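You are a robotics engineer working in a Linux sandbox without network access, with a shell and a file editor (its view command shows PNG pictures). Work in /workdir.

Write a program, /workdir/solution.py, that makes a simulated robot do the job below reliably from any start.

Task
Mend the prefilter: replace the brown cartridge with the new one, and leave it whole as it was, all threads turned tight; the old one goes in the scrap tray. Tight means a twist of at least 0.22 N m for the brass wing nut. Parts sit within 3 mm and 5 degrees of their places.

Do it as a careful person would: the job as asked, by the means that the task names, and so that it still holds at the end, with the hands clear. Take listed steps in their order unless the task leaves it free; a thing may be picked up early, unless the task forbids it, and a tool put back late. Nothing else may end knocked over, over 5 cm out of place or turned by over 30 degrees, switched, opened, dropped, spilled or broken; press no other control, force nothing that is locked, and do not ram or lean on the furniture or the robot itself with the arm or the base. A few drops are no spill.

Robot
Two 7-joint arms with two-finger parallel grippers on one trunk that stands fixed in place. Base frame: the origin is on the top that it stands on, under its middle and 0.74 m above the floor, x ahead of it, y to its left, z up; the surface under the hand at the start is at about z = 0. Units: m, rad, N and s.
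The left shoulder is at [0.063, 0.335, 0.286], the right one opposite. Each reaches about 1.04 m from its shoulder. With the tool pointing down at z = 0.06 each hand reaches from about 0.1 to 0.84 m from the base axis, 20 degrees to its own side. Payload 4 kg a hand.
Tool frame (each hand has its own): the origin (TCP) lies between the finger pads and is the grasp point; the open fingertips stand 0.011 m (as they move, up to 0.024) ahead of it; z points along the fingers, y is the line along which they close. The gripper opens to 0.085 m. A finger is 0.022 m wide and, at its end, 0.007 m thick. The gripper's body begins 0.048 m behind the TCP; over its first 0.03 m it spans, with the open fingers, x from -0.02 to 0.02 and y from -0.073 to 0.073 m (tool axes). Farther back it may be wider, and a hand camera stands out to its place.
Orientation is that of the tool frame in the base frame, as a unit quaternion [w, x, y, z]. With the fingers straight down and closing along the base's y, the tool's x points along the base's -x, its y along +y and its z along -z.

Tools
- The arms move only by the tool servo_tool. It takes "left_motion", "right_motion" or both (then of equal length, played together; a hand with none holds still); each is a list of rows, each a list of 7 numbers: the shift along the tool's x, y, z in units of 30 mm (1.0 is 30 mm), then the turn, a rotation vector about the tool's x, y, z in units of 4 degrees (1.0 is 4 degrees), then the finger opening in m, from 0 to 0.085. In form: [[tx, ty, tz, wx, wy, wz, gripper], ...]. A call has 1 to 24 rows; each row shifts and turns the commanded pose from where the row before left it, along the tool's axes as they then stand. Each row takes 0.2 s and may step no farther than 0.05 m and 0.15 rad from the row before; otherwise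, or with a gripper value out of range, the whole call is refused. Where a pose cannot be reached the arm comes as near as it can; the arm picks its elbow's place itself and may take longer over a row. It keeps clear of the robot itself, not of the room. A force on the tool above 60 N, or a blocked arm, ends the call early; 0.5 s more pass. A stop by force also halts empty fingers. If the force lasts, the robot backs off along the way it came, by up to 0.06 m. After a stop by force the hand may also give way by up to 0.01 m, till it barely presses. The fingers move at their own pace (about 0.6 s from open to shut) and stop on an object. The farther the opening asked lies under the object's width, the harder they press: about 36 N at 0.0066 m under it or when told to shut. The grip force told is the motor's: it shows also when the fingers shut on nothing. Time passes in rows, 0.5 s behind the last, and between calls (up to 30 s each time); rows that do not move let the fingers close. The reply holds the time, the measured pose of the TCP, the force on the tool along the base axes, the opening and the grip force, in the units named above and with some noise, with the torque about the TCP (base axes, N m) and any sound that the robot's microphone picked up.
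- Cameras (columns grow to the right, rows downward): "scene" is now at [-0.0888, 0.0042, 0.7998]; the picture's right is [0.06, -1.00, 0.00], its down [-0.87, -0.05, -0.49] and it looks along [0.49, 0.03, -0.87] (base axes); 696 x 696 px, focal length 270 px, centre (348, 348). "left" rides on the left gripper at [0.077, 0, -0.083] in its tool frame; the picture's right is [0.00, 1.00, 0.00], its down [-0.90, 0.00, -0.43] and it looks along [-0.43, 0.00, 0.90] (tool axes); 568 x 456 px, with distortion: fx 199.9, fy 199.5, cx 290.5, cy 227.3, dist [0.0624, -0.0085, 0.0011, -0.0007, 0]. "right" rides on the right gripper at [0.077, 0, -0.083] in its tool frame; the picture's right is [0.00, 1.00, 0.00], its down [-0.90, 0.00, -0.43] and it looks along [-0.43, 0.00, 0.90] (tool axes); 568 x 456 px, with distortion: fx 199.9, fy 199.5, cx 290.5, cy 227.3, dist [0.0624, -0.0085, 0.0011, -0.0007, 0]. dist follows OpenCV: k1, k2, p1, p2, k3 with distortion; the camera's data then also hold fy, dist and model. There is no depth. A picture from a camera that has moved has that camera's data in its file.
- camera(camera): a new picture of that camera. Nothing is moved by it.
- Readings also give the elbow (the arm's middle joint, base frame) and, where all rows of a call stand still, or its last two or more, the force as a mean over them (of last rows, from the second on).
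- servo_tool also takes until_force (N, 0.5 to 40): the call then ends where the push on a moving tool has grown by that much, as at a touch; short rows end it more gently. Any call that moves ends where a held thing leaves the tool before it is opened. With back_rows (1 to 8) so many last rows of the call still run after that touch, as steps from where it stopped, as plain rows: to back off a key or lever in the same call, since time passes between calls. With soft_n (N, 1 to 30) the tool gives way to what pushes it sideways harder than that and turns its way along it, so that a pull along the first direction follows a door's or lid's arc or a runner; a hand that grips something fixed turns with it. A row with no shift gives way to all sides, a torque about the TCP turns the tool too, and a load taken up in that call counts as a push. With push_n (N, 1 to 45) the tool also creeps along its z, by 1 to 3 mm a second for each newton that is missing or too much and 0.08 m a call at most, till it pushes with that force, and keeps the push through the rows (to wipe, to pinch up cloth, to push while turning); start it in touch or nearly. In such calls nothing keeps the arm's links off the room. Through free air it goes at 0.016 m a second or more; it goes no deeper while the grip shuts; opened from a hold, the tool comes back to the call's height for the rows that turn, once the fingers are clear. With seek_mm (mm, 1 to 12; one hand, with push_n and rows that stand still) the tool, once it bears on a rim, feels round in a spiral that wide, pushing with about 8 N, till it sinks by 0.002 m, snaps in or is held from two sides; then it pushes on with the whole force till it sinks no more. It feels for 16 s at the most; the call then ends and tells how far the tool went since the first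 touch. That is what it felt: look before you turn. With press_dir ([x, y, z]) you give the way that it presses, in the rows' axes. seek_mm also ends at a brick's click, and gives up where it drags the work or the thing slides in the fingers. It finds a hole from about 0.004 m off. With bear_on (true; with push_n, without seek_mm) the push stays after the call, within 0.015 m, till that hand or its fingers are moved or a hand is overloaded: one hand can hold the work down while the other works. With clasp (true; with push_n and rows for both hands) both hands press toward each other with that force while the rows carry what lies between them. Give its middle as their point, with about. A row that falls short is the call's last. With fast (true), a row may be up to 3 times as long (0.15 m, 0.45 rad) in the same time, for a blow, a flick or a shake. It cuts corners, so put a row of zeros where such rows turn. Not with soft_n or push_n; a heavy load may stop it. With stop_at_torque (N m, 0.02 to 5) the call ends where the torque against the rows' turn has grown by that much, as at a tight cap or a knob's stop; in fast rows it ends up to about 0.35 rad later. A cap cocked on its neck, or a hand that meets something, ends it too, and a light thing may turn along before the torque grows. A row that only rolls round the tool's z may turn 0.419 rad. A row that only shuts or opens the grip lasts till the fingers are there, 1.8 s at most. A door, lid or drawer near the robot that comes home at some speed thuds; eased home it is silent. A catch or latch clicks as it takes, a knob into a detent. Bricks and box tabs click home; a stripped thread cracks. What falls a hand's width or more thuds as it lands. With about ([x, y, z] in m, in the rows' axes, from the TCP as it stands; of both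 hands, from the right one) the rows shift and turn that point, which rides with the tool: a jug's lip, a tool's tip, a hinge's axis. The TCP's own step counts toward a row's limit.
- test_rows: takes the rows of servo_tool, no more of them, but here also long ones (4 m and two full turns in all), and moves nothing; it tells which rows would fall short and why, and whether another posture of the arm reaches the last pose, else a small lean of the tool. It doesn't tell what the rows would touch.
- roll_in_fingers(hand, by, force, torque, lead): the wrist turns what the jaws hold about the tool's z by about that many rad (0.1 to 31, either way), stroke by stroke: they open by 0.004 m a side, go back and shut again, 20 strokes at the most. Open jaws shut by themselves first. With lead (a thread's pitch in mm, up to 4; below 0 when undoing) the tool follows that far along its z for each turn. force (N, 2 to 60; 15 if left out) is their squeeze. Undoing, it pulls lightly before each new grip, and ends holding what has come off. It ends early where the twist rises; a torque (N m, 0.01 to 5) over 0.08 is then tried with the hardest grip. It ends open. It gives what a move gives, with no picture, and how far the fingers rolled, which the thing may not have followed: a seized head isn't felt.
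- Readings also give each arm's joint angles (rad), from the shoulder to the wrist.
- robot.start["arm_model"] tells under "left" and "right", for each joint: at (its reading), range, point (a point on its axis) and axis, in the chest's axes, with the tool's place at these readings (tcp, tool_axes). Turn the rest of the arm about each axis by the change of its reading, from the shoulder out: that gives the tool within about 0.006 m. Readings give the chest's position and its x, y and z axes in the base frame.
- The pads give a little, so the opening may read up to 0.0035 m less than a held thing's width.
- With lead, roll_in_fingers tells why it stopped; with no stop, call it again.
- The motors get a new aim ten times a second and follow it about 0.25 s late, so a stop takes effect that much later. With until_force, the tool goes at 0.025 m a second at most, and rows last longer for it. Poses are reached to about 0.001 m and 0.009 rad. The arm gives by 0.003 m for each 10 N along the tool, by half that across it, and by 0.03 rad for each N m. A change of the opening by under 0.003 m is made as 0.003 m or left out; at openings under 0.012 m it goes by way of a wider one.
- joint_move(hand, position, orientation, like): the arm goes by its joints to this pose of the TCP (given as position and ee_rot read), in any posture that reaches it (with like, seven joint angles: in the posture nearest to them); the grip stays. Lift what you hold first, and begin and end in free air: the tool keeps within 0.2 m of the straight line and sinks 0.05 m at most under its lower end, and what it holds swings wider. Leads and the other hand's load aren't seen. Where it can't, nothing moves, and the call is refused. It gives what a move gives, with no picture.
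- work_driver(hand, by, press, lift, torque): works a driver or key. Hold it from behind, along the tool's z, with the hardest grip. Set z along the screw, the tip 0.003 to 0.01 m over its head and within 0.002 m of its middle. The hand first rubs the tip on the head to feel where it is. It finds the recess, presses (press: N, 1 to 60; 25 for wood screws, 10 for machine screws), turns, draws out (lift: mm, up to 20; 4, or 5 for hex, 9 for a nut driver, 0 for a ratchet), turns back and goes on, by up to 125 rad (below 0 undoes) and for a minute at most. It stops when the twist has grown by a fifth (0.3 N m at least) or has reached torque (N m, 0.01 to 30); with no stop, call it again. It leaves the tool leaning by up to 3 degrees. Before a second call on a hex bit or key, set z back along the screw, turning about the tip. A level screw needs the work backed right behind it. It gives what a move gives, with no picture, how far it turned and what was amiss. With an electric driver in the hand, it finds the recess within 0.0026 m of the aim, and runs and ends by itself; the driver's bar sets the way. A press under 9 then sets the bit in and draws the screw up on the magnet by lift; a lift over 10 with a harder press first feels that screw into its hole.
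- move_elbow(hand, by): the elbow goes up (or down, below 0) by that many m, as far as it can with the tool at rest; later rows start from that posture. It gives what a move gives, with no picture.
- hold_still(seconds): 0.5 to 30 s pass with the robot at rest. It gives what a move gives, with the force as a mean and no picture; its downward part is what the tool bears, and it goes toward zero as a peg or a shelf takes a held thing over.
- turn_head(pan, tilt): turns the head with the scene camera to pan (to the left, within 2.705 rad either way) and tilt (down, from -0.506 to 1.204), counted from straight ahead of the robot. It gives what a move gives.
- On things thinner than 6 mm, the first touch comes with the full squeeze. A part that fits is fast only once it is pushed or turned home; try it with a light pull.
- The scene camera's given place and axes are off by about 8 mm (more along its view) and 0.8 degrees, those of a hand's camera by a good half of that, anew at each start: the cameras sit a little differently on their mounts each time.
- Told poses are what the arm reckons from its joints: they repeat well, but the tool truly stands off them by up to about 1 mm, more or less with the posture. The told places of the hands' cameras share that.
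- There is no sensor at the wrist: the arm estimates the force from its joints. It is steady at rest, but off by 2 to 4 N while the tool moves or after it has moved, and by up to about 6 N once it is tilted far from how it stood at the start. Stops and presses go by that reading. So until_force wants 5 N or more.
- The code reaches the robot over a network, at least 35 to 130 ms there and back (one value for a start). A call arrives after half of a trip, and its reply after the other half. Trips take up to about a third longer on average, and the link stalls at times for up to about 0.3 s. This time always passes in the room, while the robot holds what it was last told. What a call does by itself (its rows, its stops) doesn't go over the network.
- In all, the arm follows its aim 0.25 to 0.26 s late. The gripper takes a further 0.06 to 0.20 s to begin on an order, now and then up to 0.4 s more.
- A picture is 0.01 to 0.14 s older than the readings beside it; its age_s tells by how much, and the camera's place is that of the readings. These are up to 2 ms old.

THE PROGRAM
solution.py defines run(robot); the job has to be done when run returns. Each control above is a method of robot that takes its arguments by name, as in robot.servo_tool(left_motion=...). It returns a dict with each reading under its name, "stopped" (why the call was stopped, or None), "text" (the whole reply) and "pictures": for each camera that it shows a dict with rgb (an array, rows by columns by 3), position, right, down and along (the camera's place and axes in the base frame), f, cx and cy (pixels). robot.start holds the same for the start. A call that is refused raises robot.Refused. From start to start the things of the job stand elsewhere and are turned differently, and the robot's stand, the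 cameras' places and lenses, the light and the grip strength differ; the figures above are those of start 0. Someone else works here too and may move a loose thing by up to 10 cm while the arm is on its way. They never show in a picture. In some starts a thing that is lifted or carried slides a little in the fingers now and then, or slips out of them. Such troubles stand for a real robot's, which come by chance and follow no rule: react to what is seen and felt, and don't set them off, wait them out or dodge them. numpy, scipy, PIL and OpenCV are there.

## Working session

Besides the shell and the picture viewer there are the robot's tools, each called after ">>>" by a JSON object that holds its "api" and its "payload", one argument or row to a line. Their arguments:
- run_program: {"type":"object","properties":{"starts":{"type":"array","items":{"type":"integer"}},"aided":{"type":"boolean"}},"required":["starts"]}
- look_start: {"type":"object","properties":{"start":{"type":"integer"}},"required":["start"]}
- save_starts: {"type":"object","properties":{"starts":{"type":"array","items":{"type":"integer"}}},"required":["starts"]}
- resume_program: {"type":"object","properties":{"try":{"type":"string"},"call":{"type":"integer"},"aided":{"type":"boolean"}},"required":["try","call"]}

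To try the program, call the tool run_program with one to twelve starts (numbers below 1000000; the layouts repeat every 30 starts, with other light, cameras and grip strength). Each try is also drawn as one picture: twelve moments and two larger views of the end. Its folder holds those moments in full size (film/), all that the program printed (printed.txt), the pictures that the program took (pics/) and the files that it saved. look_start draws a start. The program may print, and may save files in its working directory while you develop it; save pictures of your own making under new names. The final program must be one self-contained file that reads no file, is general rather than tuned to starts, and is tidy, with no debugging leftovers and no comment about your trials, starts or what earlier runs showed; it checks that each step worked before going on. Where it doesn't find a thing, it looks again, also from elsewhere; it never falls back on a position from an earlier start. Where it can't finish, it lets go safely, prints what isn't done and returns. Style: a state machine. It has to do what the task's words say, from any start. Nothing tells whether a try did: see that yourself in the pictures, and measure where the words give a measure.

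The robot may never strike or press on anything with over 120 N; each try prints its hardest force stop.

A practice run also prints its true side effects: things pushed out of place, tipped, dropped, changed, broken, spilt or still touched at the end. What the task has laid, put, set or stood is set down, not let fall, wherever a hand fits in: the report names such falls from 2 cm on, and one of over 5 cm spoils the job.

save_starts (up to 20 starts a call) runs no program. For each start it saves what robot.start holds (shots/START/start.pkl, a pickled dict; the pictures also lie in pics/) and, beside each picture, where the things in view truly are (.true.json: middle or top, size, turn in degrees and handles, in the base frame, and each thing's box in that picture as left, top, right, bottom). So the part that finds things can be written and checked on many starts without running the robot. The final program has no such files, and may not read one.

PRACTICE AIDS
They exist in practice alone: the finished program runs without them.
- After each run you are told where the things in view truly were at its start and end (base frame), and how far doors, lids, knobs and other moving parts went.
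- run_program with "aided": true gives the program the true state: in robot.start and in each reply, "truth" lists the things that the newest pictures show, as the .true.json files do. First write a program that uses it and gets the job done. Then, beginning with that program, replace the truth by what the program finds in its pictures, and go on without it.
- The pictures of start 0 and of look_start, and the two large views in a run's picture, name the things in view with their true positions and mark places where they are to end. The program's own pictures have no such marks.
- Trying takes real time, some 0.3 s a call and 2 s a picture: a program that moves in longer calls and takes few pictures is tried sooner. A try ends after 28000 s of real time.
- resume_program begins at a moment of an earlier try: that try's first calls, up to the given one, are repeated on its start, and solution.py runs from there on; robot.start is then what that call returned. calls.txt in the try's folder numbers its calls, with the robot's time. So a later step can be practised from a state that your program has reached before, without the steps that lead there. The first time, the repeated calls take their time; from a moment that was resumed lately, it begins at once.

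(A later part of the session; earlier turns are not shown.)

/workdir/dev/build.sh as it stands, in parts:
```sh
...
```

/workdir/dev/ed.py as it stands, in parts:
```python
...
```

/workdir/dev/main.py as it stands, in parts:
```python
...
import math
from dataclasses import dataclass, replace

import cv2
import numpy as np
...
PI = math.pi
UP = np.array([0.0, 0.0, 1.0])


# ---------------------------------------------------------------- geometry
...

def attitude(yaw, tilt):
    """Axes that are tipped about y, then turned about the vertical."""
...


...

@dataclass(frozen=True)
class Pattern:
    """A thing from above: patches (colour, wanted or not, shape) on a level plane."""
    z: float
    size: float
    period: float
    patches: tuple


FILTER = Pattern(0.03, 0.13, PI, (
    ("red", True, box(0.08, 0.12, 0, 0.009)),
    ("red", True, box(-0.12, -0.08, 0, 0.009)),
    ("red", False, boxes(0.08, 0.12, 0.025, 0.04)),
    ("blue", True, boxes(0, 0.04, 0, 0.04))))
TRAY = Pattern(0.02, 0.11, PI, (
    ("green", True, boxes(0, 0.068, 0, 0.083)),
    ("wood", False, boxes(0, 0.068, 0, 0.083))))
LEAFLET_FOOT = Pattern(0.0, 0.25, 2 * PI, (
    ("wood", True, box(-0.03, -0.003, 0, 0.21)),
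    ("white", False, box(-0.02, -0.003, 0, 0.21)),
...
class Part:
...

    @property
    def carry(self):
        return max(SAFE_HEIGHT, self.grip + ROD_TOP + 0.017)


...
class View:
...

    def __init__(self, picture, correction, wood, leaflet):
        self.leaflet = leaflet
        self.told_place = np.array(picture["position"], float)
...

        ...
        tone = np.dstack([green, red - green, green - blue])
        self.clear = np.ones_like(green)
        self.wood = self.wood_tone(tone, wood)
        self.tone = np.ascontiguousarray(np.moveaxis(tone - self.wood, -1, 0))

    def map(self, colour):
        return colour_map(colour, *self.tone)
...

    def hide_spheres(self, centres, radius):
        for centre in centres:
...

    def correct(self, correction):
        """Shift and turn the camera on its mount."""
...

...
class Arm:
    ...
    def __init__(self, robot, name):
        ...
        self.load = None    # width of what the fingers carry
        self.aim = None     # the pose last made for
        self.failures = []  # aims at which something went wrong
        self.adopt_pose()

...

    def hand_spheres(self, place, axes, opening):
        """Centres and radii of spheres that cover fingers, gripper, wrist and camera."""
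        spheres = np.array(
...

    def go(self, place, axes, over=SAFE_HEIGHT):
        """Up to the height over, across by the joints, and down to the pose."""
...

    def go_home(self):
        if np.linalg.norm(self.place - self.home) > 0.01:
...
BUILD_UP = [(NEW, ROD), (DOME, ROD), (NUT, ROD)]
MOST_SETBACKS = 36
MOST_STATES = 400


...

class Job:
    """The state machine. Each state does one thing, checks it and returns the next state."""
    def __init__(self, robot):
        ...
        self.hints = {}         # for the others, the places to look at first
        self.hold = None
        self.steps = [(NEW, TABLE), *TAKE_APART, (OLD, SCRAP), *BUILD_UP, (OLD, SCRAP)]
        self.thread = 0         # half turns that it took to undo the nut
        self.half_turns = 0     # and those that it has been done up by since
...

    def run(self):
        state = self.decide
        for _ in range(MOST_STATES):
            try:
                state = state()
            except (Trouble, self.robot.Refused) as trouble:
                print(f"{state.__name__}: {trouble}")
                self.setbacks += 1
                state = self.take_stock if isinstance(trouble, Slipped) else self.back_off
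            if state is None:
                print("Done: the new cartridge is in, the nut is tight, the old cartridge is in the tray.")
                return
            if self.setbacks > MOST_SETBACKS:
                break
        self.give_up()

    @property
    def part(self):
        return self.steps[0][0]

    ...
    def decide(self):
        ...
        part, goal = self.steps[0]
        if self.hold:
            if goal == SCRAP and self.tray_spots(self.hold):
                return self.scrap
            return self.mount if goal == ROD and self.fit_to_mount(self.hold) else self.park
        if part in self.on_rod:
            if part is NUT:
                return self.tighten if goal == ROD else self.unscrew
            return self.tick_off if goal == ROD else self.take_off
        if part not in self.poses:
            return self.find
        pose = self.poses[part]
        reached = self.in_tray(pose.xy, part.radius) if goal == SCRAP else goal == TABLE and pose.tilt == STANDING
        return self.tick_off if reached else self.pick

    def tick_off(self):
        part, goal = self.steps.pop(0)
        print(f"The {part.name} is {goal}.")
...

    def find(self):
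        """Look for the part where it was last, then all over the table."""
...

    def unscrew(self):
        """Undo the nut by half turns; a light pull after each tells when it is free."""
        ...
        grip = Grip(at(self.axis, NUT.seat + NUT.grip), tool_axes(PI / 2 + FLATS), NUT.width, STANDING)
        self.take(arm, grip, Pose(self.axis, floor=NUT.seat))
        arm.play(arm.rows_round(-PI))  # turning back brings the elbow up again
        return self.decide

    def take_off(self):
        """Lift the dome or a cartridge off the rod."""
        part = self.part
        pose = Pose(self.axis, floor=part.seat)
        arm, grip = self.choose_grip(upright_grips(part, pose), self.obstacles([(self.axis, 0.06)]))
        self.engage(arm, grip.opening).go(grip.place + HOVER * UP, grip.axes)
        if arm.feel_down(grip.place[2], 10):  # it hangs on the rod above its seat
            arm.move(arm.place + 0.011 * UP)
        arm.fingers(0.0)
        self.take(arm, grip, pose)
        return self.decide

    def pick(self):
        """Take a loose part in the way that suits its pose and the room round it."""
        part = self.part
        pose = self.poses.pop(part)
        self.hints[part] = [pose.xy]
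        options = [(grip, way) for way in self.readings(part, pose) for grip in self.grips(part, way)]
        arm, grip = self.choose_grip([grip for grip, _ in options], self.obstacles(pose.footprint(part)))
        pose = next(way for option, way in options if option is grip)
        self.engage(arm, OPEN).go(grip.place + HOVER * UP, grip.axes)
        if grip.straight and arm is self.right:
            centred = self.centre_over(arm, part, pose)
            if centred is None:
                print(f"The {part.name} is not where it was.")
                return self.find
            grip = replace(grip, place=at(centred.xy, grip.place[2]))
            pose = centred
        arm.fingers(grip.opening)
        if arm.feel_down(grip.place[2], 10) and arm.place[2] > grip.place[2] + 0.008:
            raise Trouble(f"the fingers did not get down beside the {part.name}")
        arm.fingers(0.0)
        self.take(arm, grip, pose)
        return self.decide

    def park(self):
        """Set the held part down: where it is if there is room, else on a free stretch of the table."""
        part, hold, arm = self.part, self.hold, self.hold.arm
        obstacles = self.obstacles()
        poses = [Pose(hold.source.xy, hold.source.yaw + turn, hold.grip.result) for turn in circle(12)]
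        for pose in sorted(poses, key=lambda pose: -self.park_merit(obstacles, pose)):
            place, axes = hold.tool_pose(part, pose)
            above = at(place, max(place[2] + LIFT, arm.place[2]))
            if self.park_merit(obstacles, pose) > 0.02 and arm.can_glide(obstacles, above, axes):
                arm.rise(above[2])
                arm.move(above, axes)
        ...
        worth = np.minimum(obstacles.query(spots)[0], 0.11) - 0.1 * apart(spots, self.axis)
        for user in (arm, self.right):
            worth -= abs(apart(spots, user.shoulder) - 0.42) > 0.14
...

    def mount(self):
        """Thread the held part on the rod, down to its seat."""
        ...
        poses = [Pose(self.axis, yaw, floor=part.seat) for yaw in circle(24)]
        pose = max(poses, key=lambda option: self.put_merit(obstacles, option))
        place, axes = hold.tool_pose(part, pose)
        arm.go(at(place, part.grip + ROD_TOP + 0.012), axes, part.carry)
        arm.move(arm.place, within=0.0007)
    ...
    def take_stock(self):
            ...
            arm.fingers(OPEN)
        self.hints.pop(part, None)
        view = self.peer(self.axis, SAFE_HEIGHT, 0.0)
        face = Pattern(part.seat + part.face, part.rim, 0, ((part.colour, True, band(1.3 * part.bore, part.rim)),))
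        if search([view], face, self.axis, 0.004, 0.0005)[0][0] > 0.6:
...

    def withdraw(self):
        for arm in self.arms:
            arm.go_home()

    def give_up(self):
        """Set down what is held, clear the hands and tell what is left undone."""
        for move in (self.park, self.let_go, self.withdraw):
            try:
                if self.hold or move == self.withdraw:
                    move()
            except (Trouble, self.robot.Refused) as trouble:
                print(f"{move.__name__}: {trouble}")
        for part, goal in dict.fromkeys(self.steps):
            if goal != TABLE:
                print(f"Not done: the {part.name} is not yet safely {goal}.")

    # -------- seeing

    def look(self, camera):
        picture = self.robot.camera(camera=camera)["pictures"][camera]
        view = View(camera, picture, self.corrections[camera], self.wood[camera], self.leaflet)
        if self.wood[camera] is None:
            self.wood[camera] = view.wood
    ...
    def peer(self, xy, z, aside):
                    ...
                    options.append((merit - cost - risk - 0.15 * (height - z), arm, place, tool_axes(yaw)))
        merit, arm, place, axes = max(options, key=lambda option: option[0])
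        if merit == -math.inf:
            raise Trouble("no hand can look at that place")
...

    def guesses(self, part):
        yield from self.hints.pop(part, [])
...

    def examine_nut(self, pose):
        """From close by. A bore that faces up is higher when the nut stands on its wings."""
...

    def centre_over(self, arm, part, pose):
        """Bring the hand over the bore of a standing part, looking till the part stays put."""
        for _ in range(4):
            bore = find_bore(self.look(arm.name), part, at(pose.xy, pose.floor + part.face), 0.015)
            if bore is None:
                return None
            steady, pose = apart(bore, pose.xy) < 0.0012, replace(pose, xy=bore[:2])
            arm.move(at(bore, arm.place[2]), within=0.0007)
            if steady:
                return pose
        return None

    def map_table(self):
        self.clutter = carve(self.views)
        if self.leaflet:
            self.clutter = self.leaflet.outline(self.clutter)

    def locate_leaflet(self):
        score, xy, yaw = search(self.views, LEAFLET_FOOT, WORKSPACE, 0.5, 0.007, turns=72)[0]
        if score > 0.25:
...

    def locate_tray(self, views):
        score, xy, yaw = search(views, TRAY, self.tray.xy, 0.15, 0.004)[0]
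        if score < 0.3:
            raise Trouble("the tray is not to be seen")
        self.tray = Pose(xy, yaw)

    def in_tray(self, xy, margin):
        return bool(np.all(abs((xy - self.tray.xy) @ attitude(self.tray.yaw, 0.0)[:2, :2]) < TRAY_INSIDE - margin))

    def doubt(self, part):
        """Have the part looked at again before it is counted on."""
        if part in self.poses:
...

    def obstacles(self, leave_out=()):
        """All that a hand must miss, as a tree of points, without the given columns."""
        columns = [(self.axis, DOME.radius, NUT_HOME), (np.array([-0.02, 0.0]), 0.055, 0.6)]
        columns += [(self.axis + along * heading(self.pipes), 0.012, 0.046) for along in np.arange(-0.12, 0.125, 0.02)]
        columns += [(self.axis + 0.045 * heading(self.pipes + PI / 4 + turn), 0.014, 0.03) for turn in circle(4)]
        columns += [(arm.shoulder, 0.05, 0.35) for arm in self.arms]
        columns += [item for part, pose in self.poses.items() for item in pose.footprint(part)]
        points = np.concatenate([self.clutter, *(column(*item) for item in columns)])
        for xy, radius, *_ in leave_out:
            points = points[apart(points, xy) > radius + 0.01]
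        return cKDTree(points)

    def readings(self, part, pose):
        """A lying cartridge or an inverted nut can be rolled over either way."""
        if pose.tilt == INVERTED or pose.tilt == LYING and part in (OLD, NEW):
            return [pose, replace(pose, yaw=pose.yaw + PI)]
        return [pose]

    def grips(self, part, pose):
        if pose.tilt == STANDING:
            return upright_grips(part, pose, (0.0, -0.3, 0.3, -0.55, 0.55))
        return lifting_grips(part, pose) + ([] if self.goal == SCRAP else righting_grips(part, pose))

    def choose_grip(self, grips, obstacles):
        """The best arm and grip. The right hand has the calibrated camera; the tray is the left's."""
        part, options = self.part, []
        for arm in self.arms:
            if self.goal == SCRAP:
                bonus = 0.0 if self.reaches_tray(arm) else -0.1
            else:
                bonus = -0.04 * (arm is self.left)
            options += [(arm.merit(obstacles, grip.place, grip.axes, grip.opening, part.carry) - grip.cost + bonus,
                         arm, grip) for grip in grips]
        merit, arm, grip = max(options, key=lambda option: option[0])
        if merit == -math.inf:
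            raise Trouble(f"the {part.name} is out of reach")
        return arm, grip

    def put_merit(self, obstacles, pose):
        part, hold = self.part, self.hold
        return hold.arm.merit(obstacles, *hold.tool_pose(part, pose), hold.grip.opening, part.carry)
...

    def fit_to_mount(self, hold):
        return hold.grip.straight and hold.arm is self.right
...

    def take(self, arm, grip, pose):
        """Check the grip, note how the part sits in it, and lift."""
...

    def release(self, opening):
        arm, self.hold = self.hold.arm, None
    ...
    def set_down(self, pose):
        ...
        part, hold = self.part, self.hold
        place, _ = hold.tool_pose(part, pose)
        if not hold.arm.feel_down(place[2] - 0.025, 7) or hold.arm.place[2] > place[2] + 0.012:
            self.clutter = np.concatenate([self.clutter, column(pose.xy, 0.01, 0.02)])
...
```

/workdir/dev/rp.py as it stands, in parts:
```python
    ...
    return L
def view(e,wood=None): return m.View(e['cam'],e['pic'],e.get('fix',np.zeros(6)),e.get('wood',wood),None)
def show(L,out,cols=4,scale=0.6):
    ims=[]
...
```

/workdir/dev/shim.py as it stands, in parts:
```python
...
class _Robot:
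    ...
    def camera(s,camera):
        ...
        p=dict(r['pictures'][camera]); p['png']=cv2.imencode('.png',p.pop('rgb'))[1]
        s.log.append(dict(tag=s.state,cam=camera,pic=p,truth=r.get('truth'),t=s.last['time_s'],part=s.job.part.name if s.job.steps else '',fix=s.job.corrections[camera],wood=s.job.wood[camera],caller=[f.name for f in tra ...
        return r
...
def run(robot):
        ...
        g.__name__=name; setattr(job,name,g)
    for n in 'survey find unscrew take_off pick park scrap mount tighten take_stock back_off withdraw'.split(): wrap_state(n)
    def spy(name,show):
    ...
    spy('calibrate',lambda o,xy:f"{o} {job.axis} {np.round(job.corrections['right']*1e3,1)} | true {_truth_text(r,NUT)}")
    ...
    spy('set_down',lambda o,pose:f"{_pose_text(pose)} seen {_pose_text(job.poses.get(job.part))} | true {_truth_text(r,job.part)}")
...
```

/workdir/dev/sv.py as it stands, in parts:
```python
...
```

```bash
cd /workdir/dev; cat > x.py <<'E'
from ed import Ed
e=Ed()
e.r('''    def __init__(self, picture, correction, wood, leaflet):
''','''    def __init__(self, picture, correction, wood, leaflet, arms, finger_gap=None):
''')
e.r('''        self.clear = np.ones_like(green)
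''','''        self.clear = np.ones_like(green)
        self.hide_arms(arms)
        if finger_gap is not None:
            self.hide_fingers(finger_gap)
''')
e.between('''    def hide_spheres(''','''    def correct(self''','''    def hide_arms(self, centres):
        for centre in centres:
            sight = centre - self.place
            if sight @ self.axes[:, 2] > 2 * ARM_RADIUS:
                across = np.linalg.svd(sight[None])[2][1:]
                rim = centre + ARM_RADIUS * np.array([heading(angle) for angle in circle(12)]) @ across
                cv2.fillConvexPoly(self.clear, np.round(self.project(rim)).astype(np.int32), 0)

''')
# ---- arm
e.r('''        self.aim = None     # the pose last made for
''','''        self.aim = None     # the pose last made for
        self.origin = None  # where the last swing began
''')
e.r('''    def hand_spheres(self, place, axes, opening):
''','''    def outline(self):
        """Points along the arm as it stands, from its foot to its wrist."""
        joints = [at(self.shoulder, 0.0), self.shoulder, self.read("elbow"),
                  self.place - self.links[2] * self.axes[:, 2]]
        return np.concatenate([np.linspace(a, b, 14) for a, b in zip(joints, joints[1:])])

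    def hand_spheres(self, place, axes, opening):
''')
e.between('''    def go(self, place, axes, over=SAFE_HEIGHT):''','''    def go_home(self):''','''    def swing(self, place, axes, angles):
        """Move by the joints, high over the table."""
        origin = self.place, self.axes, self.read("joint angles")
        x, y, z, w = Rotation.from_matrix(axes).as_quat().tolist()
        self.note(self.robot.joint_move(hand=self.name, position=place.tolist(),
                                        orientation=[w, x, y, z], like=angles.tolist()))
        self.place, self.axes, self.origin = place, axes, origin
        if np.linalg.norm(self.read("position") - place) > 0.004:
            self.adopt_pose()
            raise Trouble(f"the {self.name} hand fell short of its aim")

    def go(self, place, axes, over=SAFE_HEIGHT):
        """Up to the height over, across, and down to the pose. Out of a corner it goes as it came."""
        above, self.aim = at(place, max(over, place[2])), (place, axes)
        angles = self.posture(above, axes)
        if angles is None:
            raise Trouble(f"the place is out of the {self.name} arm's reach")
        self.rise(over)
        try:
            self.swing(above, axes, angles)
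        except self.robot.Refused:
            if self.origin is None:
                raise
            back, *rest = self.origin
            self.swing(at(back, max(over, back[2])), *rest)
            self.swing(above, axes, angles)
        if place[2] < above[2]:
            self.lower(place[2])

''')
# ---- hold
e.between('''@dataclass(frozen=True)
class Hold:''','''class Job:''','''@dataclass(frozen=True)
class Hold:
    """A part in the fingers, with the pose in which it rested when it was gripped."""
    part: Part
    arm: Arm
    grip: Grip
    source: Pose

    def tool_pose(self, pose, lift=0.0):
        """The tool's place and axes that bring the part into a pose."""
        turn = attitude(pose.yaw, pose.tilt) @ attitude(self.source.yaw, self.source.tilt).T
        offset = turn @ (self.grip.place - self.source.middle(self.part))
        return pose.middle(self.part) + offset + lift * UP, turn @ self.grip.axes

    def merit(self, obstacles, pose):
        return self.arm.merit(obstacles, *self.tool_pose(pose), self.grip.opening, self.part.carry)


''')
e.r('''        self.hold = None
        self.steps =''','''        self.scans = 0          # searches of the table for the part that is wanted
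        self.fallen = set()     # parts that have not been gripped since they fell
        self.hold = None
        self.steps =''')
e.between('''        if self.hold:
            if goal == SCRAP''','''    def tick_off''','''        if self.hold:
            if goal == SCRAP and self.tray_spot(self.hold):
                return self.scrap
            return self.mount if goal == ROD and self.fit_to_mount(self.hold) else self.park
        if part in self.on_rod:
            if part is NUT:
                return self.tighten if goal == ROD else self.unscrew
            return self.tick_off if goal == ROD else self.take_off
        if part not in self.poses:
            return self.find if self.hints.get(part) else self.scan
        pose = self.poses[part]
        if goal == SCRAP and self.in_tray(pose.xy, part.radius - 0.004) and part not in self.fallen:
            return self.tick_off
        return self.tick_off if goal == TABLE and pose.tilt == STANDING else self.pick

''')
e.between('''    def find(self):''','''    def unscrew(self):''','''    def scan(self):
        """List the places where the part may be; after the first time, look from more sides."""
        part = self.part
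        if self.scans == MOST_SCANS:
            print(f"The {part.name} was not found.")
            self.scans = 0
            if part is not OLD:
                return self.give_up
            self.steps = [step for step in self.steps if step[0] is not OLD]
            self.undone.append((OLD, SCRAP))
            return self.decide
        self.scans += 1
        views = self.overview(wide=self.scans > 1) + [self.peer(self.axis, SAFE_HEIGHT, CAMERA_OFFSET)]
        self.hints[part] = self.candidates(part, views)[:2 + self.scans]
        return self.decide

    def find(self):
        """Look closely at the likeliest place."""
        part = self.part
        pose = self.examine(part, self.hints[part].pop(0))
        if pose:
            self.poses[part], self.scans = pose, 0
            self.map_table()
        return self.decide

''')
e.r('''        self.take(arm, grip, Pose(self.axis, floor=NUT.seat))
''','''        self.take(Hold(NUT, arm, grip, Pose(self.axis, floor=NUT.seat)))
''')
e.between('''    def take_off(self):''','''    def park(self):''','''    def take_off(self):
        """Lift the dome or a cartridge off the rod."""
        pose = Pose(self.axis, floor=self.part.seat)
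        options = [(grip, pose) for grip in upright_grips(self.part, pose)]
        hold = self.choose_hold(options, self.obstacles([(self.axis, 0.06)]))
        arm, grip = hold.arm, hold.grip
        self.engage(arm, grip.opening).go(grip.place + HOVER * UP, grip.axes)
        if arm.feel_down(grip.place[2], 10):  # it hangs on the rod above its seat
            arm.move(arm.place + 0.011 * UP)
        arm.fingers(0.0)
        self.take(hold)
        return self.decide

    def pick(self):
        """Take a loose part in the way that suits its pose and the room round it."""
        part = self.part
        pose = self.poses.pop(part)
        self.hints[part] = [pose.xy]
        self.fallen.discard(part)
        hold = self.choose_hold(self.grips(part, pose), self.obstacles(pose.footprint(part)))
        arm, grip = hold.arm, hold.grip
        self.engage(arm, OPEN).go(grip.place + HOVER * UP, grip.axes)
        if self.fit_to_mount(hold):
            pose = self.centre_over(arm, part, pose)
            hold = replace(hold, grip=replace(grip, place=at(pose.xy, grip.place[2])), source=pose)
        else:
            self.confirm(arm, part, pose)
        arm.fingers(grip.opening)
        if arm.feel_down(grip.place[2], 10) and arm.place[2] > grip.place[2] + 0.008:
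            raise Trouble(f"the fingers did not get down beside the {part.name}")
        arm.fingers(0.0)
        self.take(hold)
        return self.decide

''')
e.r('''        obstacles = self.obstacles()
        poses = [Pose(hold.source.xy, hold.source.yaw + turn, hold.grip.result) for turn in circle(12)]
        for pose in sorted(poses, key=lambda pose: -self.park_merit(obstacles, pose)):
            place, axes = hold.tool_pose(part, pose)
            above = at(place, max(place[2] + LIFT, arm.place[2]))
            if self.park_merit(obstacles, pose) > 0.02 and arm.can_glide(obstacles, above, axes):
''','''        obstacles, finisher = self.obstacles(), self.finisher()
        self.setbacks += self.goal != TABLE
        poses = [Pose(hold.source.xy, hold.source.yaw + turn, hold.grip.result) for turn in circle(12)]
        options = [(self.park_merit(obstacles, pose, finisher), pose) for pose in poses]
        for merit, pose in sorted(options, key=first, reverse=True):
            place, axes = hold.tool_pose(pose)
            above = at(place, max(place[2] + LIFT, arm.place[2]))
            if merit > 0.02 and arm.can_glide(obstacles, above, axes):
''')
e.between('''        for user in (arm, self.right):''','''    def mount(self):''','''        for user in (arm, finisher):
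            worth -= abs(apart(spots, user.shoulder) - 0.42) > 0.14
        poses = [(worth[i], Pose(spots[i, :2], yaw, hold.grip.result))
                 for i in np.argsort(-worth)[:24] for yaw in circle(12)]
        merit, pose = max(((value + self.park_merit(obstacles, pose, finisher), pose) for value, pose in poses),
                          key=first)
        if merit == -math.inf:
            raise Trouble(f"there is no free place for the {part.name}")
        arm.go(*hold.tool_pose(pose, LIFT), part.carry)
        return self.set_down(pose)

    def scrap(self):
        """Put the old cartridge in the tray, after a fresh look at where the tray is."""
        hold, tray = self.hold, self.tray
        _, pose = self.tray_spot(hold)
        place, axes = hold.tool_pose(pose)
        hold.arm.go(at(place, OLD.carry), axes, OLD.carry)
        hold.arm.aim = place, axes
        if not self.locate_tray([self.look(hold.arm.name), self.look("scene")]):
            raise Trouble("the tray is not to be seen")
        if apart(self.tray.xy, tray.xy) > 0.01:
            return self.decide
        hold.arm.lower(place[2] + LIFT)
        return self.set_down(pose)

''')
e.r('''        pose = max(poses, key=lambda option: self.put_merit(obstacles, option))
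        place, axes = hold.tool_pose(part, pose)
''','''        place, axes = hold.tool_pose(max(poses, key=lambda pose: hold.merit(obstacles, pose)))
''')
e.r('''        self.hints.pop(part, None)
        view =''','''        self.hints.pop(part, None)
        self.fallen.add(part)
        view =''')
e.between('''    def withdraw(self):''','''    # -------- seeing''','''    def withdraw(self):
        for arm in self.arms:
            arm.go_home()

    def give_up(self):
        """Leave the open steps undone, set down what is held and clear the hands."""
        for move in (self.park, self.let_go, self.withdraw):
            try:
                if self.hold or move == self.withdraw:
                    move()
            except (Trouble, self.robot.Refused) as trouble:
                print(f"{move.__name__}: {trouble}")
        self.undone += self.steps

''')
e.between('''    def run(self):
        state = self.decide''','''    @property
    def part(self):''','''    def run(self):
        state, count = self.decide, 0
        while state:
            try:
                state = state()
            except (Trouble, self.robot.Refused) as trouble:
                print(f"{state.__name__}: {trouble}")
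                self.setbacks += 1
                state = self.take_stock if isinstance(trouble, Slipped) else self.back_off
            count += 1
            if state and (self.setbacks > MOST_SETBACKS or count > MOST_STATES):
                state = self.give_up
        for part, goal in dict.fromkeys(self.undone):
            if goal != TABLE:
                print(f"Not done: the {part.name} is not safely {goal}.")
        if not self.undone:
            print("Done: the new cartridge is in, the nut is tight, the old cartridge is in the tray.")

''')
e.r('''        self.thread = 0 ''','''        self.undone = []
        self.thread = 0 ''')
e.r('''MOST_SETBACKS = 36
MOST_STATES = 400
''','''MOST_SCANS = 4
MOST_SETBACKS = 36
MOST_STATES = 600
''')
e.r('''        view = View(camera, picture, self.corrections[camera], self.wood[camera], self.leaflet)
''','''        arms = np.concatenate([arm.outline() for arm in self.arms])
        gap = next((0.0 if arm.load else arm.opening for arm in self.arms if arm.name == camera), None)
        view = View(picture, self.corrections[camera], self.wood[camera], self.leaflet, arms, gap)
''')
e.r('''        merit, arm, place, axes = max(options, key=lambda option: option[0])
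''','''        merit, arm, place, axes = max(options, key=first)
''')
e.between('''    def guesses(self, part):''','''    def examine_nut(self''','''    def fits(self, part, views, centre, reach, cell, count):
        """Ways in which the part may rest within reach of a centre, as (score, pose), the best first."""
        fits = [(score, Pose(xy, yaw, tilt, TRAY_FLOOR * self.in_tray(xy, 0.0))) for tilt, pattern in part.looks
                for score, xy, yaw in search(views, pattern, centre, reach, cell, count, turns=18)
                if self.plausible(xy)]
        return sorted(fits, key=first, reverse=True)

    def candidates(self, part, views):
        """The likeliest places of a part on the whole table."""
        places = []
        for score, pose in self.fits(part, views, WORKSPACE, 0.6, 0.004, 8):
            if score > 0.03 and all(apart(pose.xy, place) > 0.06 for place in places):
                places.append(pose.xy)
        return places

    def plausible(self, xy):
        """Whether a loose part could rest there within a hand's reach."""
        along, across = abs(Pose(self.axis, self.pipes).local(xy))
        on_filter = max(along, across) < 0.04 or along < 0.125 and across < 0.014
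        reach = min(apart(xy, arm.shoulder) for arm in self.arms)
        return not on_filter and 0.06 < reach < 0.72 and apart(xy, MAST) > 0.06

    def examine(self, part, xy):
        """The pose of the part if it rests near xy, from pairs of pictures taken over it."""
        for _ in range(3):
            views = [self.peer(xy, SAFE_HEIGHT, aside) for aside in (0.0, CAMERA_OFFSET)]
            fits = self.fits(part, views, xy, 0.14, 0.002, 3)
            if not fits or fits[0][0] < 0.25:
                return None
            steady, xy = apart(fits[0][1].xy, xy) < 0.04, fits[0][1].xy
            if steady:
                break
        if part is OLD:
            self.locate_tray(views)
        inspect = self.examine_nut if part is NUT else lambda pose: self.examine_tube(part, pose, views[0])
        poses = (inspect(pose) for score, pose in fits[:2] if score > 0.35 and apart(pose.xy, xy) < 0.06)
        return next(filter(None, poses), None)

    def examine_tube(self, part, pose, view):
        """A cartridge or the dome shows its bore if it stands, and its outline from close by if it lies."""
        if pose.tilt == STANDING:
            bore = find_bore(view, part, at(pose.xy, pose.floor + part.face), 0.012)
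            return None if bore is None else replace(pose, xy=bore[:2])
        view = self.peer(pose.xy, 0.16, 0.0)
        score, xy, yaw = search([view], dict(part.looks)[LYING], pose.xy, 0.015, 0.001, turns=90)[0]
        return replace(pose, xy=xy, yaw=yaw) if score > 0.35 else None

''')
e.between('''    def centre_over(self''','''    def map_table(self''','''    def centre_over(self, arm, part, pose):
        """Bring the hand over the bore of a standing part, looking till the part stays put."""
        for _ in range(4):
            bore = find_bore(self.look(arm.name), part, at(pose.xy, pose.floor + part.face), 0.015)
            if bore is None:
                break
            steady, pose = apart(bore, pose.xy) < 0.0012, replace(pose, xy=bore[:2])
            arm.move(at(bore, arm.place[2]), within=0.0007)
            if steady:
                return pose
        raise Trouble(f"the {part.name} is not where it was")

    def confirm(self, arm, part, pose):
        """A last look before the fingers go down."""
        pattern = dict(part.looks).get(pose.tilt, NUT_AFAR)
        if search([self.look(arm.name)], pattern, pose.xy, 0.008, 0.002)[0][0] < 0.15:
            raise Trouble(f"the {part.name} is not where it was")

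''')
e.between('''    def locate_tray(self''','''    def doubt(self''','''    def locate_tray(self, views):
        """Follow the tray if it has been moved; tell whether it was seen."""
        score, xy, yaw = search(views, TRAY, self.tray.xy, 0.15, 0.003)[0]
        if score > 0.3:
            self.tray = Pose(xy, yaw)
        return score > 0.3

    def in_tray(self, xy, margin):
        return bool(np.all(abs(self.tray.local(xy)) < TRAY_INSIDE - margin))

''')
e.between('''    def obstacles(self''','''    def fit_to_mount(self''','''    def obstacles(self, leave_out=()):
        """All that a hand must miss, as a tree of points, without what is seen in the given columns."""
        columns = [(self.axis, DOME.radius, NUT_HOME), (MAST, 0.055, 0.6)]
        columns += [(self.axis + along * heading(self.pipes), 0.012, 0.046) for along in np.arange(-0.12, 0.125, 0.02)]
        columns += [(self.axis + 0.045 * heading(self.pipes + PI / 4 + turn), 0.014, 0.03) for turn in circle(4)]
        columns += [item for part, pose in self.poses.items() for item in pose.footprint(part)]
        points = np.concatenate([self.clutter, *(column(*item) for item in columns)])
        for xy, radius, *_ in leave_out:
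            points = points[apart(points, xy) > radius + 0.01]
        rays = np.array([heading(angle) for angle in circle(72)])
        rim = self.tray.placed(rays / np.max(abs(rays) / TRAY_INSIDE, axis=1, keepdims=True))
        firm = [at(xy, z) for xy in rim for z in (0.01, 0.02, TRAY_RIM)]
        for arm in self.arms:
            firm += [*column(arm.shoulder, 0.05, 0.2), *column(arm.shoulder, 0.085, 0.2) + 0.2 * UP]
        return cKDTree(np.concatenate([points, firm]))

    def grips(self, part, pose):
        """Pairs of a grip and the pose that it takes the part to be in; in tight places it opens less."""
        if pose.tilt == STANDING:
            options = [(grip, pose) for grip in upright_grips(part, pose, (0.0, -0.3, 0.3, -0.55, 0.55))]
        else:
            either_way = pose.tilt == INVERTED or part in (OLD, NEW)
            ways = [replace(pose, yaw=pose.yaw + turn) for turn in circle(1 + either_way)]
            options = [(grip, way) for way in ways for grip in lifting_grips(part, way) + righting_grips(part, way)]
        return options + [(replace(grip, spare=0.014, cost=grip.cost + 0.004), way) for grip, way in options]

    def choose_hold(self, options, obstacles):
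        """The arm and grip with the most room and the fewest regrips to follow."""
        finisher = self.finisher()

        def worth(hold):
            merit = hold.merit(obstacles, hold.source) - hold.grip.cost - 0.04 * (hold.arm is not finisher)
            if hold.grip.straight or merit == -math.inf:
                return merit
            if hold.grip.result == STANDING:
                return merit - 0.025
            return merit if self.goal == SCRAP and self.tray_spot(hold, obstacles) else merit - 0.06

        holds = [Hold(self.part, arm, grip, pose) for arm in self.arms for grip, pose in options]
        merit, hold = max(((worth(hold), hold) for hold in holds), key=first)
        if merit == -math.inf:
            raise Trouble(f"the {self.part.name} is out of reach")
        return hold

    def finisher(self):
        """The arm to bring the part to its goal: the right has the calibrated camera, the left is nearer the tray."""
        if self.goal != SCRAP:
            return self.right
        pose = Pose(self.axis)
        spot = self.tray_spot(Hold(OLD, self.left, upright_grips(OLD, pose)[0], pose))
        return self.left if spot and spot[0] > 0 else self.right

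    def park_merit(self, obstacles, pose, finisher):
        """The least of the room for the part, for putting it there and for taking it up again."""
        part = self.part
        room = min(obstacles.query(at(xy, 0.0))[0] - radius for xy, radius, _ in pose.footprint(part))
        grips = upright_grips(part, pose)[::3] if pose.tilt == STANDING else righting_grips(part, pose)
        regrip = max(finisher.merit(obstacles, grip.place, grip.axes, OPEN, part.carry) for grip in grips)
        return min(room, regrip, self.hold.merit(obstacles, pose))

    def tray_spot(self, hold, obstacles=None):
        """The merit and pose of the best place in the tray; None if the holding arm reaches none."""
        obstacles = obstacles or self.obstacles()
        shifts = np.array([(x, y) for x in (0.0, -0.025, 0.025) for y in (0.0, -0.04, 0.04)])
        poses = [Pose(xy, self.tray.yaw + turn, hold.grip.result, TRAY_FLOOR)
                 for xy in self.tray.placed(shifts) for turn in circle(12)]
        merit, pose = max(((hold.merit(obstacles, pose) - 0.1 * apart(pose.xy, self.tray.xy), pose) for pose in poses
                           if all(self.in_tray(xy, radius + 0.01) for xy, radius, _ in pose.footprint(OLD))), key=first)
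        return (merit, pose) if merit > -math.inf else None

''')
e.between('''    def take(self, arm, grip, pose):''','''    def release(self''','''    def take(self, hold):
        """Check the grip and lift the part clear."""
        part, arm = hold.part, hold.arm
        self.check_width(arm, hold.grip.width)
        self.hold, arm.load = hold, hold.grip.width
        self.on_rod.discard(part)
        for xy, radius, _ in hold.source.footprint(part):
            self.clutter = self.clutter[apart(self.clutter, xy) > radius + 0.01]
        arm.rise(part.carry if hold.source.floor == part.seat else arm.place[2] + LIFT)

''')
e.r('''        place, _ = hold.tool_pose(part, pose)
''','''        place, _ = hold.tool_pose(pose)
''')
e.r('''def attitude(yaw, tilt):''','''def first(option):
    return option[0]


def attitude(yaw, tilt):''')
e.save()
E
python x.py; grep -n "first" main.py | head -30; python -m pyflakes main.py 2>&1 | head
```

```text
46:def first(option):
657:        for first in range(0, len(rows), 24):
658:            motion = {f"{self.name}_motion": rows[first:first + 24]}
689:        """Straight up to z, slowly at first in case the hand is in touch with something."""
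774:        self.hints = {}         # for the others, the places to look at first
813:        """Choose what the first open step needs next."""
857:        """List the places where the part may be; after the first time, look from more sides."""
946:        for merit, pose in sorted(options, key=first, reverse=True):
961:                          key=first)
1135:        merit, arm, place, axes = max(options, key=first)
1142:        """Ways in which the part may rest within reach of a centre, as (score, pose), the best first."""
1146:        return sorted(fits, key=first, reverse=True)
1192:        first = find_bore(above, NUT, near, 0.015)
1193:        if first is None:
1196:        aslant = self.peer(first[:2], 0.08, CAMERA_OFFSET)
1197:        second = find_bore(aslant, NUT, first, 0.012)
1200:        spread = above.slope(first) - aslant.slope(second)
1201:        higher = (second - first)[:2] @ spread / (spread @ spread)
1202:        xy = first[:2] + higher * above.slope(first)
1293:        merit, hold = max(((worth(hold), hold) for hold in holds), key=first)
1321:                           if all(self.in_tray(xy, radius + 0.01) for xy, radius, _ in pose.footprint(OLD))), key=first)
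python3.13: No module named pyflakes
```

```bash
cd /workdir/dev; cat > x.py <<'E'
from ed import Ed
e=Ed()
e.r('''def first(option):
    return option[0]


''','')
e.t=e.t.replace('key=first','key=MERIT')
e.r('''from dataclasses import dataclass, replace
''','''from dataclasses import dataclass, replace
from operator import itemgetter
''')
e.r('''UP = np.array([0.0, 0.0, 1.0])
''','''UP = np.array([0.0, 0.0, 1.0])
MERIT = itemgetter(0)  # options are tuples that begin with their merit
''')
e.r('''            if hold.grip.straight or merit == -math.inf:
                return merit
            if hold.grip.result == STANDING:
                return merit - 0.025
            return merit if self.goal == SCRAP and self.tray_spot(hold, obstacles) else merit - 0.06
''','''            if hold.grip.straight or merit == -math.inf:
                return merit
            if self.goal == SCRAP and hold.grip.result == LYING and self.tray_spot(hold, obstacles):
                return merit
            return merit - 0.025 - 0.035 * hold.grip.result / LYING
''')
e.r('''    def tray_spot(self, hold, obstacles=None):''','''    def tray_spot(self, hold, obstacles):''')
e.r('''        obstacles = obstacles or self.obstacles()
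''','')
e.r('''self.tray_spot(self.hold):''','''self.tray_spot(self.hold, self.obstacles()):''')
e.r('''_, pose = self.tray_spot(hold)''','''_, pose = self.tray_spot(hold, self.obstacles())''')
e.r('''upright_grips(OLD, pose)[0], pose))''','''upright_grips(OLD, pose)[0], pose), self.obstacles())''')
e.r('''        self.setbacks += self.goal != TABLE
''','''        if self.goal != TABLE:
            self.setbacks += 1
''')
e.save()
e=Ed('/workdir/dev/rp.py')
e.between('def view(','def show','''def view(e,wood=None,leaflet=None): return m.View(e['pic'],e.get('fix',np.zeros(6)),e.get('wood',wood),leaflet,e.get('arms',np.zeros((0,3))),e.get('gap',None if e['cam']=='scene' else 0.085))
''')
e.save()
E
python x.py; cat > t6.py <<'E'
from rp import *
import os,math
P={'wing nut':(m.NUT,'brass wing nut'),'dome':(m.DOME,'clear filter dome'),'brown cartridge':(m.OLD,'brown cartridge'),'new cartridge':(m.NEW,'cartridge')}
for r in sorted(os.listdir('/workdir/runs')):
    if r[:3] not in('017','018','025') or not os.path.exists(f'/workdir/runs/{r}/log.pkl'): continue
    L=pickle.load(open(f'/workdir/runs/{r}/log.pkl','rb')); n=0; seen=set()
    for i in range(len(L)-1):
        a,b=L[i],L[i+1]
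        if not all('examine' in e.get('caller',[]) and 'examine_nut' not in e['caller'] and e['pic']['position'][2]>0.39 for e in(a,b)): continue
        part,tn=P[a['part']]; t=T(a,tn) if a['truth'] else None
        if not t or part is m.NUT: continue
        c=np.array(t['centre'][:2])
        if m.apart(a['pic']['position'],c)>0.04: continue
        key=(tn,tuple(np.round(c,2)))
        if key in seen or len(seen)>6: continue
        seen.add(key)
        for e in(a,b):
            if 'png' in e['pic']: e['pic']['rgb']=cv2.imdecode(e['pic'].pop('png'),1)
        V=[view(a),view(b)]; out=''
        for tilt,pat in part.looks:
            s,xy,yaw=m.search(V,pat,c,0.1,0.002,1,18)[0]; out+=f" {'SL'[tilt>0]} {s:.2f} d{m.apart(xy,c)*1e3:3.0f}"
            if tilt==0:
                bo=m.find_bore(V[0],part,m.at(xy,part.face+(0.004 if t['centre'][2]-part.height/2>0.002 else 0)),0.012); out+=' bore '+('--' if bo is None else f"{m.apart(bo,c)*1e3:.1f}")
        print(r,a['part'][:5],t['tilt'],out)
E
python t6.py
```

```text
017_start0 new c 0  S 0.91 d  2 bore 0.5 L 0.48 d  4
017_start1 new c 0  S 1.00 d  0 bore 1.1 L 0.44 d 14
017_start1 dome 0  S 0.96 d  0 bore -- L 0.18 d 20
017_start1 brown 0  S 0.97 d  2 bore 1.6 L 0.54 d  4
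018_start0 new c 0  S 0.90 d  2 bore 0.5 L 0.49 d  3
018_start0 brown 0  S 0.99 d  2 bore 3.4 L 0.52 d 18
018_start16 new c 0  S 0.88 d  0 bore 0.7 L 0.37 d 20
018_start16 new c 0  S 0.96 d  2 bore 1.6 L 0.44 d  6
018_start16 brown 0  S 0.95 d  2 bore 1.1 L 0.54 d 19
018_start21 new c 0  S 0.90 d  2 bore 1.0 L 0.49 d  4
018_start21 dome 0  S 0.88 d  0 bore -- L 0.18 d 14
018_start22 new c 0  S 0.93 d  2 bore 1.8 L 0.47 d  2
018_start22 brown 0  S 0.99 d  4 bore 2.5 L 0.50 d 20
018_start23 new c 0  S 0.93 d  0 bore 1.5 L 0.48 d 16
018_start23 brown 0  S 1.00 d  2 bore 2.1 L 0.51 d 14
018_start24 new c 0  S 0.90 d  2 bore 0.7 L 0.47 d  2
018_start24 brown 0  S 0.99 d  3 bore 1.5 L 0.52 d 20
025_start2 new c 0  S 0.94 d  2 bore 1.1 L 0.49 d  4
025_start25 new c 0  S 0.65 d  2 bore 0.7 L 0.38 d 17
025_start25 brown 90  S 0.63 d 12 bore -- L 0.85 d  0
025_start25 brown 90  S 0.62 d 13 bore -- L 0.87 d  0
025_start26 new c 0  S 0.94 d  2 bore 1.1 L 0.46 d  6
025_start26 new c 0  S 0.95 d  0 bore 1.4 L 0.44 d 14
025_start26 dome 90  S 0.43 d 21 bore -- L 0.63 d  4
025_start27 new c 0  S 0.79 d  2 bore 0.7 L 0.48 d 13
025_start27 brown 90  S 0.66 d 11 bore -- L 0.70 d  6
025_start27 brown 90  S 0.66 d  8 bore -- L 0.96 d  0
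025_start27 brown 90  S 0.64 d 12 bore -- L 0.97 d  2
025_start27 brown 90  S 0.64 d 10 bore -- L 0.96 d  2
025_start27 brown 90  S 0.55 d 26 bore -- L 0.99 d  3
025_start27 brown 90  S 0.62 d 13 bore -- L 0.87 d  2
025_start28 new c 0  S 0.89 d  2 bore 0.7 L 0.49 d 19
025_start28 brown 90  S 0.62 d 13 bore -- L 0.92 d  2
025_start29 new c 0  S 0.90 d  3 bore 2.1 L 0.50 d  3
025_start29 dome 90  S 0.60 d 31 bore -- L 0.67 d  6
025_start29 dome 0  S 0.88 d  2 bore 0.8 L 0.20 d 16
025_start29 brown 0  S 0.95 d  6 bore 6.9 L 0.54 d 12
025_start4 new c 0  S 0.80 d  2 bore 0.7 L 0.50 d  4
```

```bash
cd /workdir/dev; cat > x.py <<'E'
from ed import Ed
e=Ed()
e.r('''        return sorted(fits, key=MERIT, reverse=True)
''','''        # Seen from two sides, a lying tube also fits the standing pattern fairly well.
        return sorted(fits, key=lambda fit: fit[0] * (1.25 if fit[1].tilt == LYING else 1.0), reverse=True)
''')
e.between('''    def examine(self, part, xy):''','''    def examine_nut(self''','''    def examine(self, part, xy):
        """The pose of the part if it rests near xy, from pairs of pictures taken over it."""
        for _ in range(3):
            views = [self.peer(xy, SAFE_HEIGHT, aside) for aside in (0.0, CAMERA_OFFSET)]
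            score, pose = next(iter(self.fits(part, views, xy, 0.14, 0.002, 3)), (0.0, None))
            if score < 0.25:
                return None
            steady, xy = apart(pose.xy, xy) < 0.04, pose.xy
            if steady:
                break
        if part is OLD:
            self.locate_tray(views)
        if part is NUT:
            return self.examine_nut(pose)
        if pose.tilt == LYING:
            view = self.peer(xy, 0.16, 0.0)
            score, xy, yaw = search([view], dict(part.looks)[LYING], xy, 0.015, 0.001, turns=90)[0]
            pose = replace(pose, xy=xy, yaw=yaw)
        return pose if score > 0.4 else None

''')
e.save()
e=Ed('/workdir/dev/shim.py')
e.r("wood=s.job.wood[camera],","wood=s.job.wood[camera],arms=np.concatenate([a.outline() for a in s.job.arms]),gap=next((0.0 if a.load else a.opening for a in s.job.arms if a.name==camera),None),")
e.r("'survey find unscrew","'survey scan find unscrew")
e.r('''    spy('choose_grip',lambda o,*a:f"{o[0].name} {np.round(o[1].place,3)} z {np.round(o[1].axes[:,2],2)} w {o[1].width} result {o[1].result:.1f} merit {o[0].merit(a[-1],o[1].place,o[1].axes,o[1].opening):.3f}")
''','''    spy('choose_hold',lambda o,*a:f"{o.arm.name} {np.round(o.grip.place,3)} z {np.round(o.grip.axes[:,2],2)} w {o.grip.width} o {o.grip.opening:.3f} result {o.grip.result:.1f} merit {o.merit(a[-1],o.source):.3f}")
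    spy('tray_spot',lambda o,h,ob:f"{h.arm.name} "+(f"{o[0]:.3f} {_pose_text(o[1])} tray {_pose_text(job.tray)}" if o else 'none'))
    spy('candidates',lambda o,part,v:f"{np.round(o[:5],3).tolist()} | true {_truth_text(r,part)}")
''')
e.r('''    try: job.run()
''','''    global print
    import builtins,resource
    said={}
    def print(*a,**k):
        if k: return builtins.print(*a,**k)
        t=' '.join(map(str,a)); said[t]=said.get(t,0)+1
        if said[t]==1 and not t.endswith(('table.','filter.','tray.')) or t.startswith(('Done','Not')): builtins.print(t[:90] if 'Traceback' not in t else t)
    try: job.run()
''')
e.r("r.say('end')","r.say('end',resource.getrusage(0).ru_maxrss//1024,'MB',job.setbacks,'setbacks')")
e.save()
e=Ed('/workdir/dev/sv.py')
e.r("v=m.View(e['cam'],e['pic'],np.zeros(6),wood.get(e['cam']),None)","v=m.View(e['pic'],np.zeros(6),wood.get(e['cam']),None,e.get('arms',np.zeros((0,3))),None if e['cam']=='scene' else 0.085)")
e.save()
E
python x.py; echo 'MOST_SETBACKS=20' >> shim.py; ./build.sh None
```

```text
(no output)
```

>>> {"api": "run_program", "payload": {
  "starts": [25,27,6,4,13,9],
  "aided": true
}}

```text
start 25: the program ran to its end; ended at 806 s after 314 calls; force stops 0; side effects: none; picture: runs/026_start25/film.png
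truly, at the start (base frame, m): cartridge middle [0.421, -0.202, 0.055], turned -162.0 degrees; clear filter dome middle [0.219, 0.007, 0.119], turned -45.0 degrees; brass wing nut middle [0.219, 0.007, 0.204], turned -45.0 degrees; brown cartridge middle [0.219, 0.007, 0.108], turned -45.0 degrees; scrap top [0.0, 0.198, 0.004], turned -45.0 degrees; leaflet middle [0.475, 0.116, 0.133], turned -63.0 degrees
truly, at the end (base frame, m): cartridge middle [0.22, 0.006, 0.108], turned -117.0 degrees; clear filter dome middle [0.219, 0.007, 0.119], turned -46.0 degrees; brass wing nut middle [0.219, 0.007, 0.204], turned 116.0 degrees; brown cartridge middle [-0.017, 0.183, 0.059], turned 179.0 degrees; scrap top [0.0, 0.198, 0.004], turned -45.0 degrees; leaflet middle [0.475, 0.116, 0.133], turned -63.0 degrees
pick: the new cartridge is not where it was
find: it found no way there; nothing moved
park: it found no way there; nothing moved
The nut took a twist of 0.85 N m.
Done: the new cartridge is in, the nut is tight, the old cartridge is in the tray.

start 27: the program ran to its end; ended at 812 s after 311 calls; force stops 0; side effects: none; picture: runs/026_start27/film.png
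truly, at the start (base frame, m): cartridge middle [0.249, -0.353, 0.055], turned -179.0 degrees; clear filter dome middle [0.26, -0.15, 0.119], turned -90.0 degrees; brass wing nut middle [0.26, -0.15, 0.204], turned -90.0 degrees; brown cartridge middle [0.26, -0.15, 0.108], turned -90.0 degrees; scrap top [0.24, 0.14, 0.004], turned -90.0 degrees; leaflet middle [0.522, -0.186, 0.133], turned -76.0 degrees
truly, at the end (base frame, m): cartridge middle [0.26, -0.15, 0.108], turned 151.0 degrees; clear filter dome middle [0.26, -0.149, 0.119], turned -90.0 degrees; brass wing nut middle [0.26, -0.15, 0.204], turned 50.0 degrees; brown cartridge middle [0.252, 0.135, 0.059], turned -61.0 degrees; scrap top [0.24, 0.14, 0.004], turned -90.0 degrees
pick: the wing nut is not where it was
pick: the right hand was held up on its way down
The nut took a twist of 1.01 N m.
Done: the new cartridge is in, the nut is tight, the old cartridge is in the tray.

start 6: the program ran to its end; ended at 606 s after 245 calls; force stops 0; side effects: none; picture: runs/026_start6/film.png
truly, at the start (base frame, m): cartridge middle [0.295, -0.23, 0.055], turned -41.0 degrees; clear filter dome middle [0.219, 0.007, 0.119], turned -45.0 degrees; brass wing nut middle [0.219, 0.007, 0.204], turned -45.0 degrees; brown cartridge middle [0.219, 0.007, 0.108], turned -45.0 degrees; scrap top [0.0, 0.198, 0.004], turned -45.0 degrees; leaflet middle [0.469, 0.117, 0.133], turned -36.0 degrees
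truly, at the end (base frame, m): cartridge middle [0.22, 0.007, 0.108], turned 3.0 degrees; clear filter dome middle [0.219, 0.008, 0.119], turned -44.0 degrees; brass wing nut middle [0.219, 0.007, 0.204], turned 100.0 degrees; brown cartridge middle [-0.013, 0.172, 0.059], turned -180.0 degrees; scrap top [0.0, 0.198, 0.004], turned -45.0 degrees; leaflet middle [0.469, 0.117, 0.133], turned -36.0 degrees
The nut took a twist of 0.99 N m.
Done: the new cartridge is in, the nut is tight, the old cartridge is in the tray.

start 4: the program ran to its end; ended at 623 s after 253 calls; force stops 0; side effects: none; picture: runs/026_start4/film.png
truly, at the start (base frame, m): cartridge middle [0.297, -0.366, 0.055], turned 118.0 degrees; clear filter dome middle [0.21, -0.2, 0.119], turned -90.0 degrees; brass wing nut middle [0.21, -0.2, 0.204], turned -90.0 degrees; brown cartridge middle [0.21, -0.2, 0.108], turned -90.0 degrees; scrap top [0.19, 0.09, 0.004], turned -90.0 degrees; leaflet middle [0.445, -0.077, 0.133], turned -105.0 degrees
truly, at the end (base frame, m): cartridge middle [0.21, -0.2, 0.108], turned 163.0 degrees; clear filter dome middle [0.209, -0.2, 0.119], turned -90.0 degrees; brass wing nut middle [0.21, -0.2, 0.204], turned 64.0 degrees; brown cartridge middle [0.18, 0.09, 0.059], turned -91.0 degrees; scrap top [0.19, 0.09, 0.004], turned -90.0 degrees
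The nut took a twist of 1.12 N m.
Done: the new cartridge is in, the nut is tight, the old cartridge is in the tray.

start 13: the program ran to its end; ended at 1222 s after 521 calls; force stops 1, the hardest at 60 N; side effects: none; picture: runs/026_start13/film.png
truly, at the start (base frame, m): cartridge middle [0.175, -0.154, 0.055], turned -31.0 degrees; clear filter dome middle [0.31, -0.15, 0.119], turned -90.0 degrees; brass wing nut middle [0.31, -0.15, 0.204], turned -90.0 degrees; brown cartridge middle [0.31, -0.15, 0.108], turned -90.0 degrees; scrap top [0.29, 0.14, 0.004], turned -90.0 degrees; leaflet middle [0.604, -0.14, 0.133], turned -97.0 degrees; scrap tray middle [0.29, 0.14, 0.015], turned -90.0 degrees
truly, at the end (base frame, m): cartridge middle [0.31, -0.151, 0.108], turned -31.0 degrees; clear filter dome middle [0.31, -0.15, 0.119], turned -102.0 degrees; brass wing nut middle [0.31, -0.15, 0.204], turned 129.0 degrees; brown cartridge middle [0.295, 0.146, 0.059], turned -55.0 degrees; scrap top [0.29, 0.141, 0.004], turned -90.0 degrees
unscrew: the part slipped out of the fingers
pick: the fingers closed to 0.034 m, not on the wing nut
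pick: the right arm was stopped: stopped in row 1 (right hand): the force on the tool pass
park: the part slipped out of the fingers
park: the right hand was held up on its way down
mount: the part slipped out of the fingers
The nut took a twist of 0.97 N m.
Done: the new cartridge is in, the nut is tight, the old cartridge is in the tray.

start 9: the program ran to its end; ended at 1062 s after 497 calls; force stops 0; side effects: none; picture: runs/026_start9/film.png
truly, at the start (base frame, m): cartridge middle [0.272, -0.455, 0.055], turned -156.0 degrees; clear filter dome middle [0.26, -0.2, 0.119], turned -90.0 degrees; brass wing nut middle [0.26, -0.2, 0.204], turned -90.0 degrees; brown cartridge middle [0.26, -0.2, 0.108], turned -90.0 degrees; scrap top [0.24, 0.09, 0.004], turned -90.0 degrees; leaflet middle [0.514, -0.252, 0.133], turned -79.0 degrees
truly, at the end (base frame, m): cartridge middle [0.26, -0.2, 0.108], turned -95.0 degrees; clear filter dome middle [0.263, -0.659, 0.039], turned 139.0 degrees; brass wing nut middle [0.409, 0.074, 0.012], turned 151.0 degrees; brown cartridge middle [0.24, 0.09, 0.059], turned -66.0 degrees; scrap top [0.24, 0.09, 0.004], turned -90.0 degrees
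take_off: the part slipped out of the fingers
mount: the dome did not come down on its seat
park: the dome did not come to rest
park: the part slipped out of the fingers
mount: the part slipped out of the fingers
pick: the dome is not where it was
pick: the fingers closed to 0.000 m, not on the dome
Not done: the dome is not safely on the filter.
Not done: the wing nut is not safely on the filter.
Not done: the brown cartridge is not safely in the scrap tray.
```

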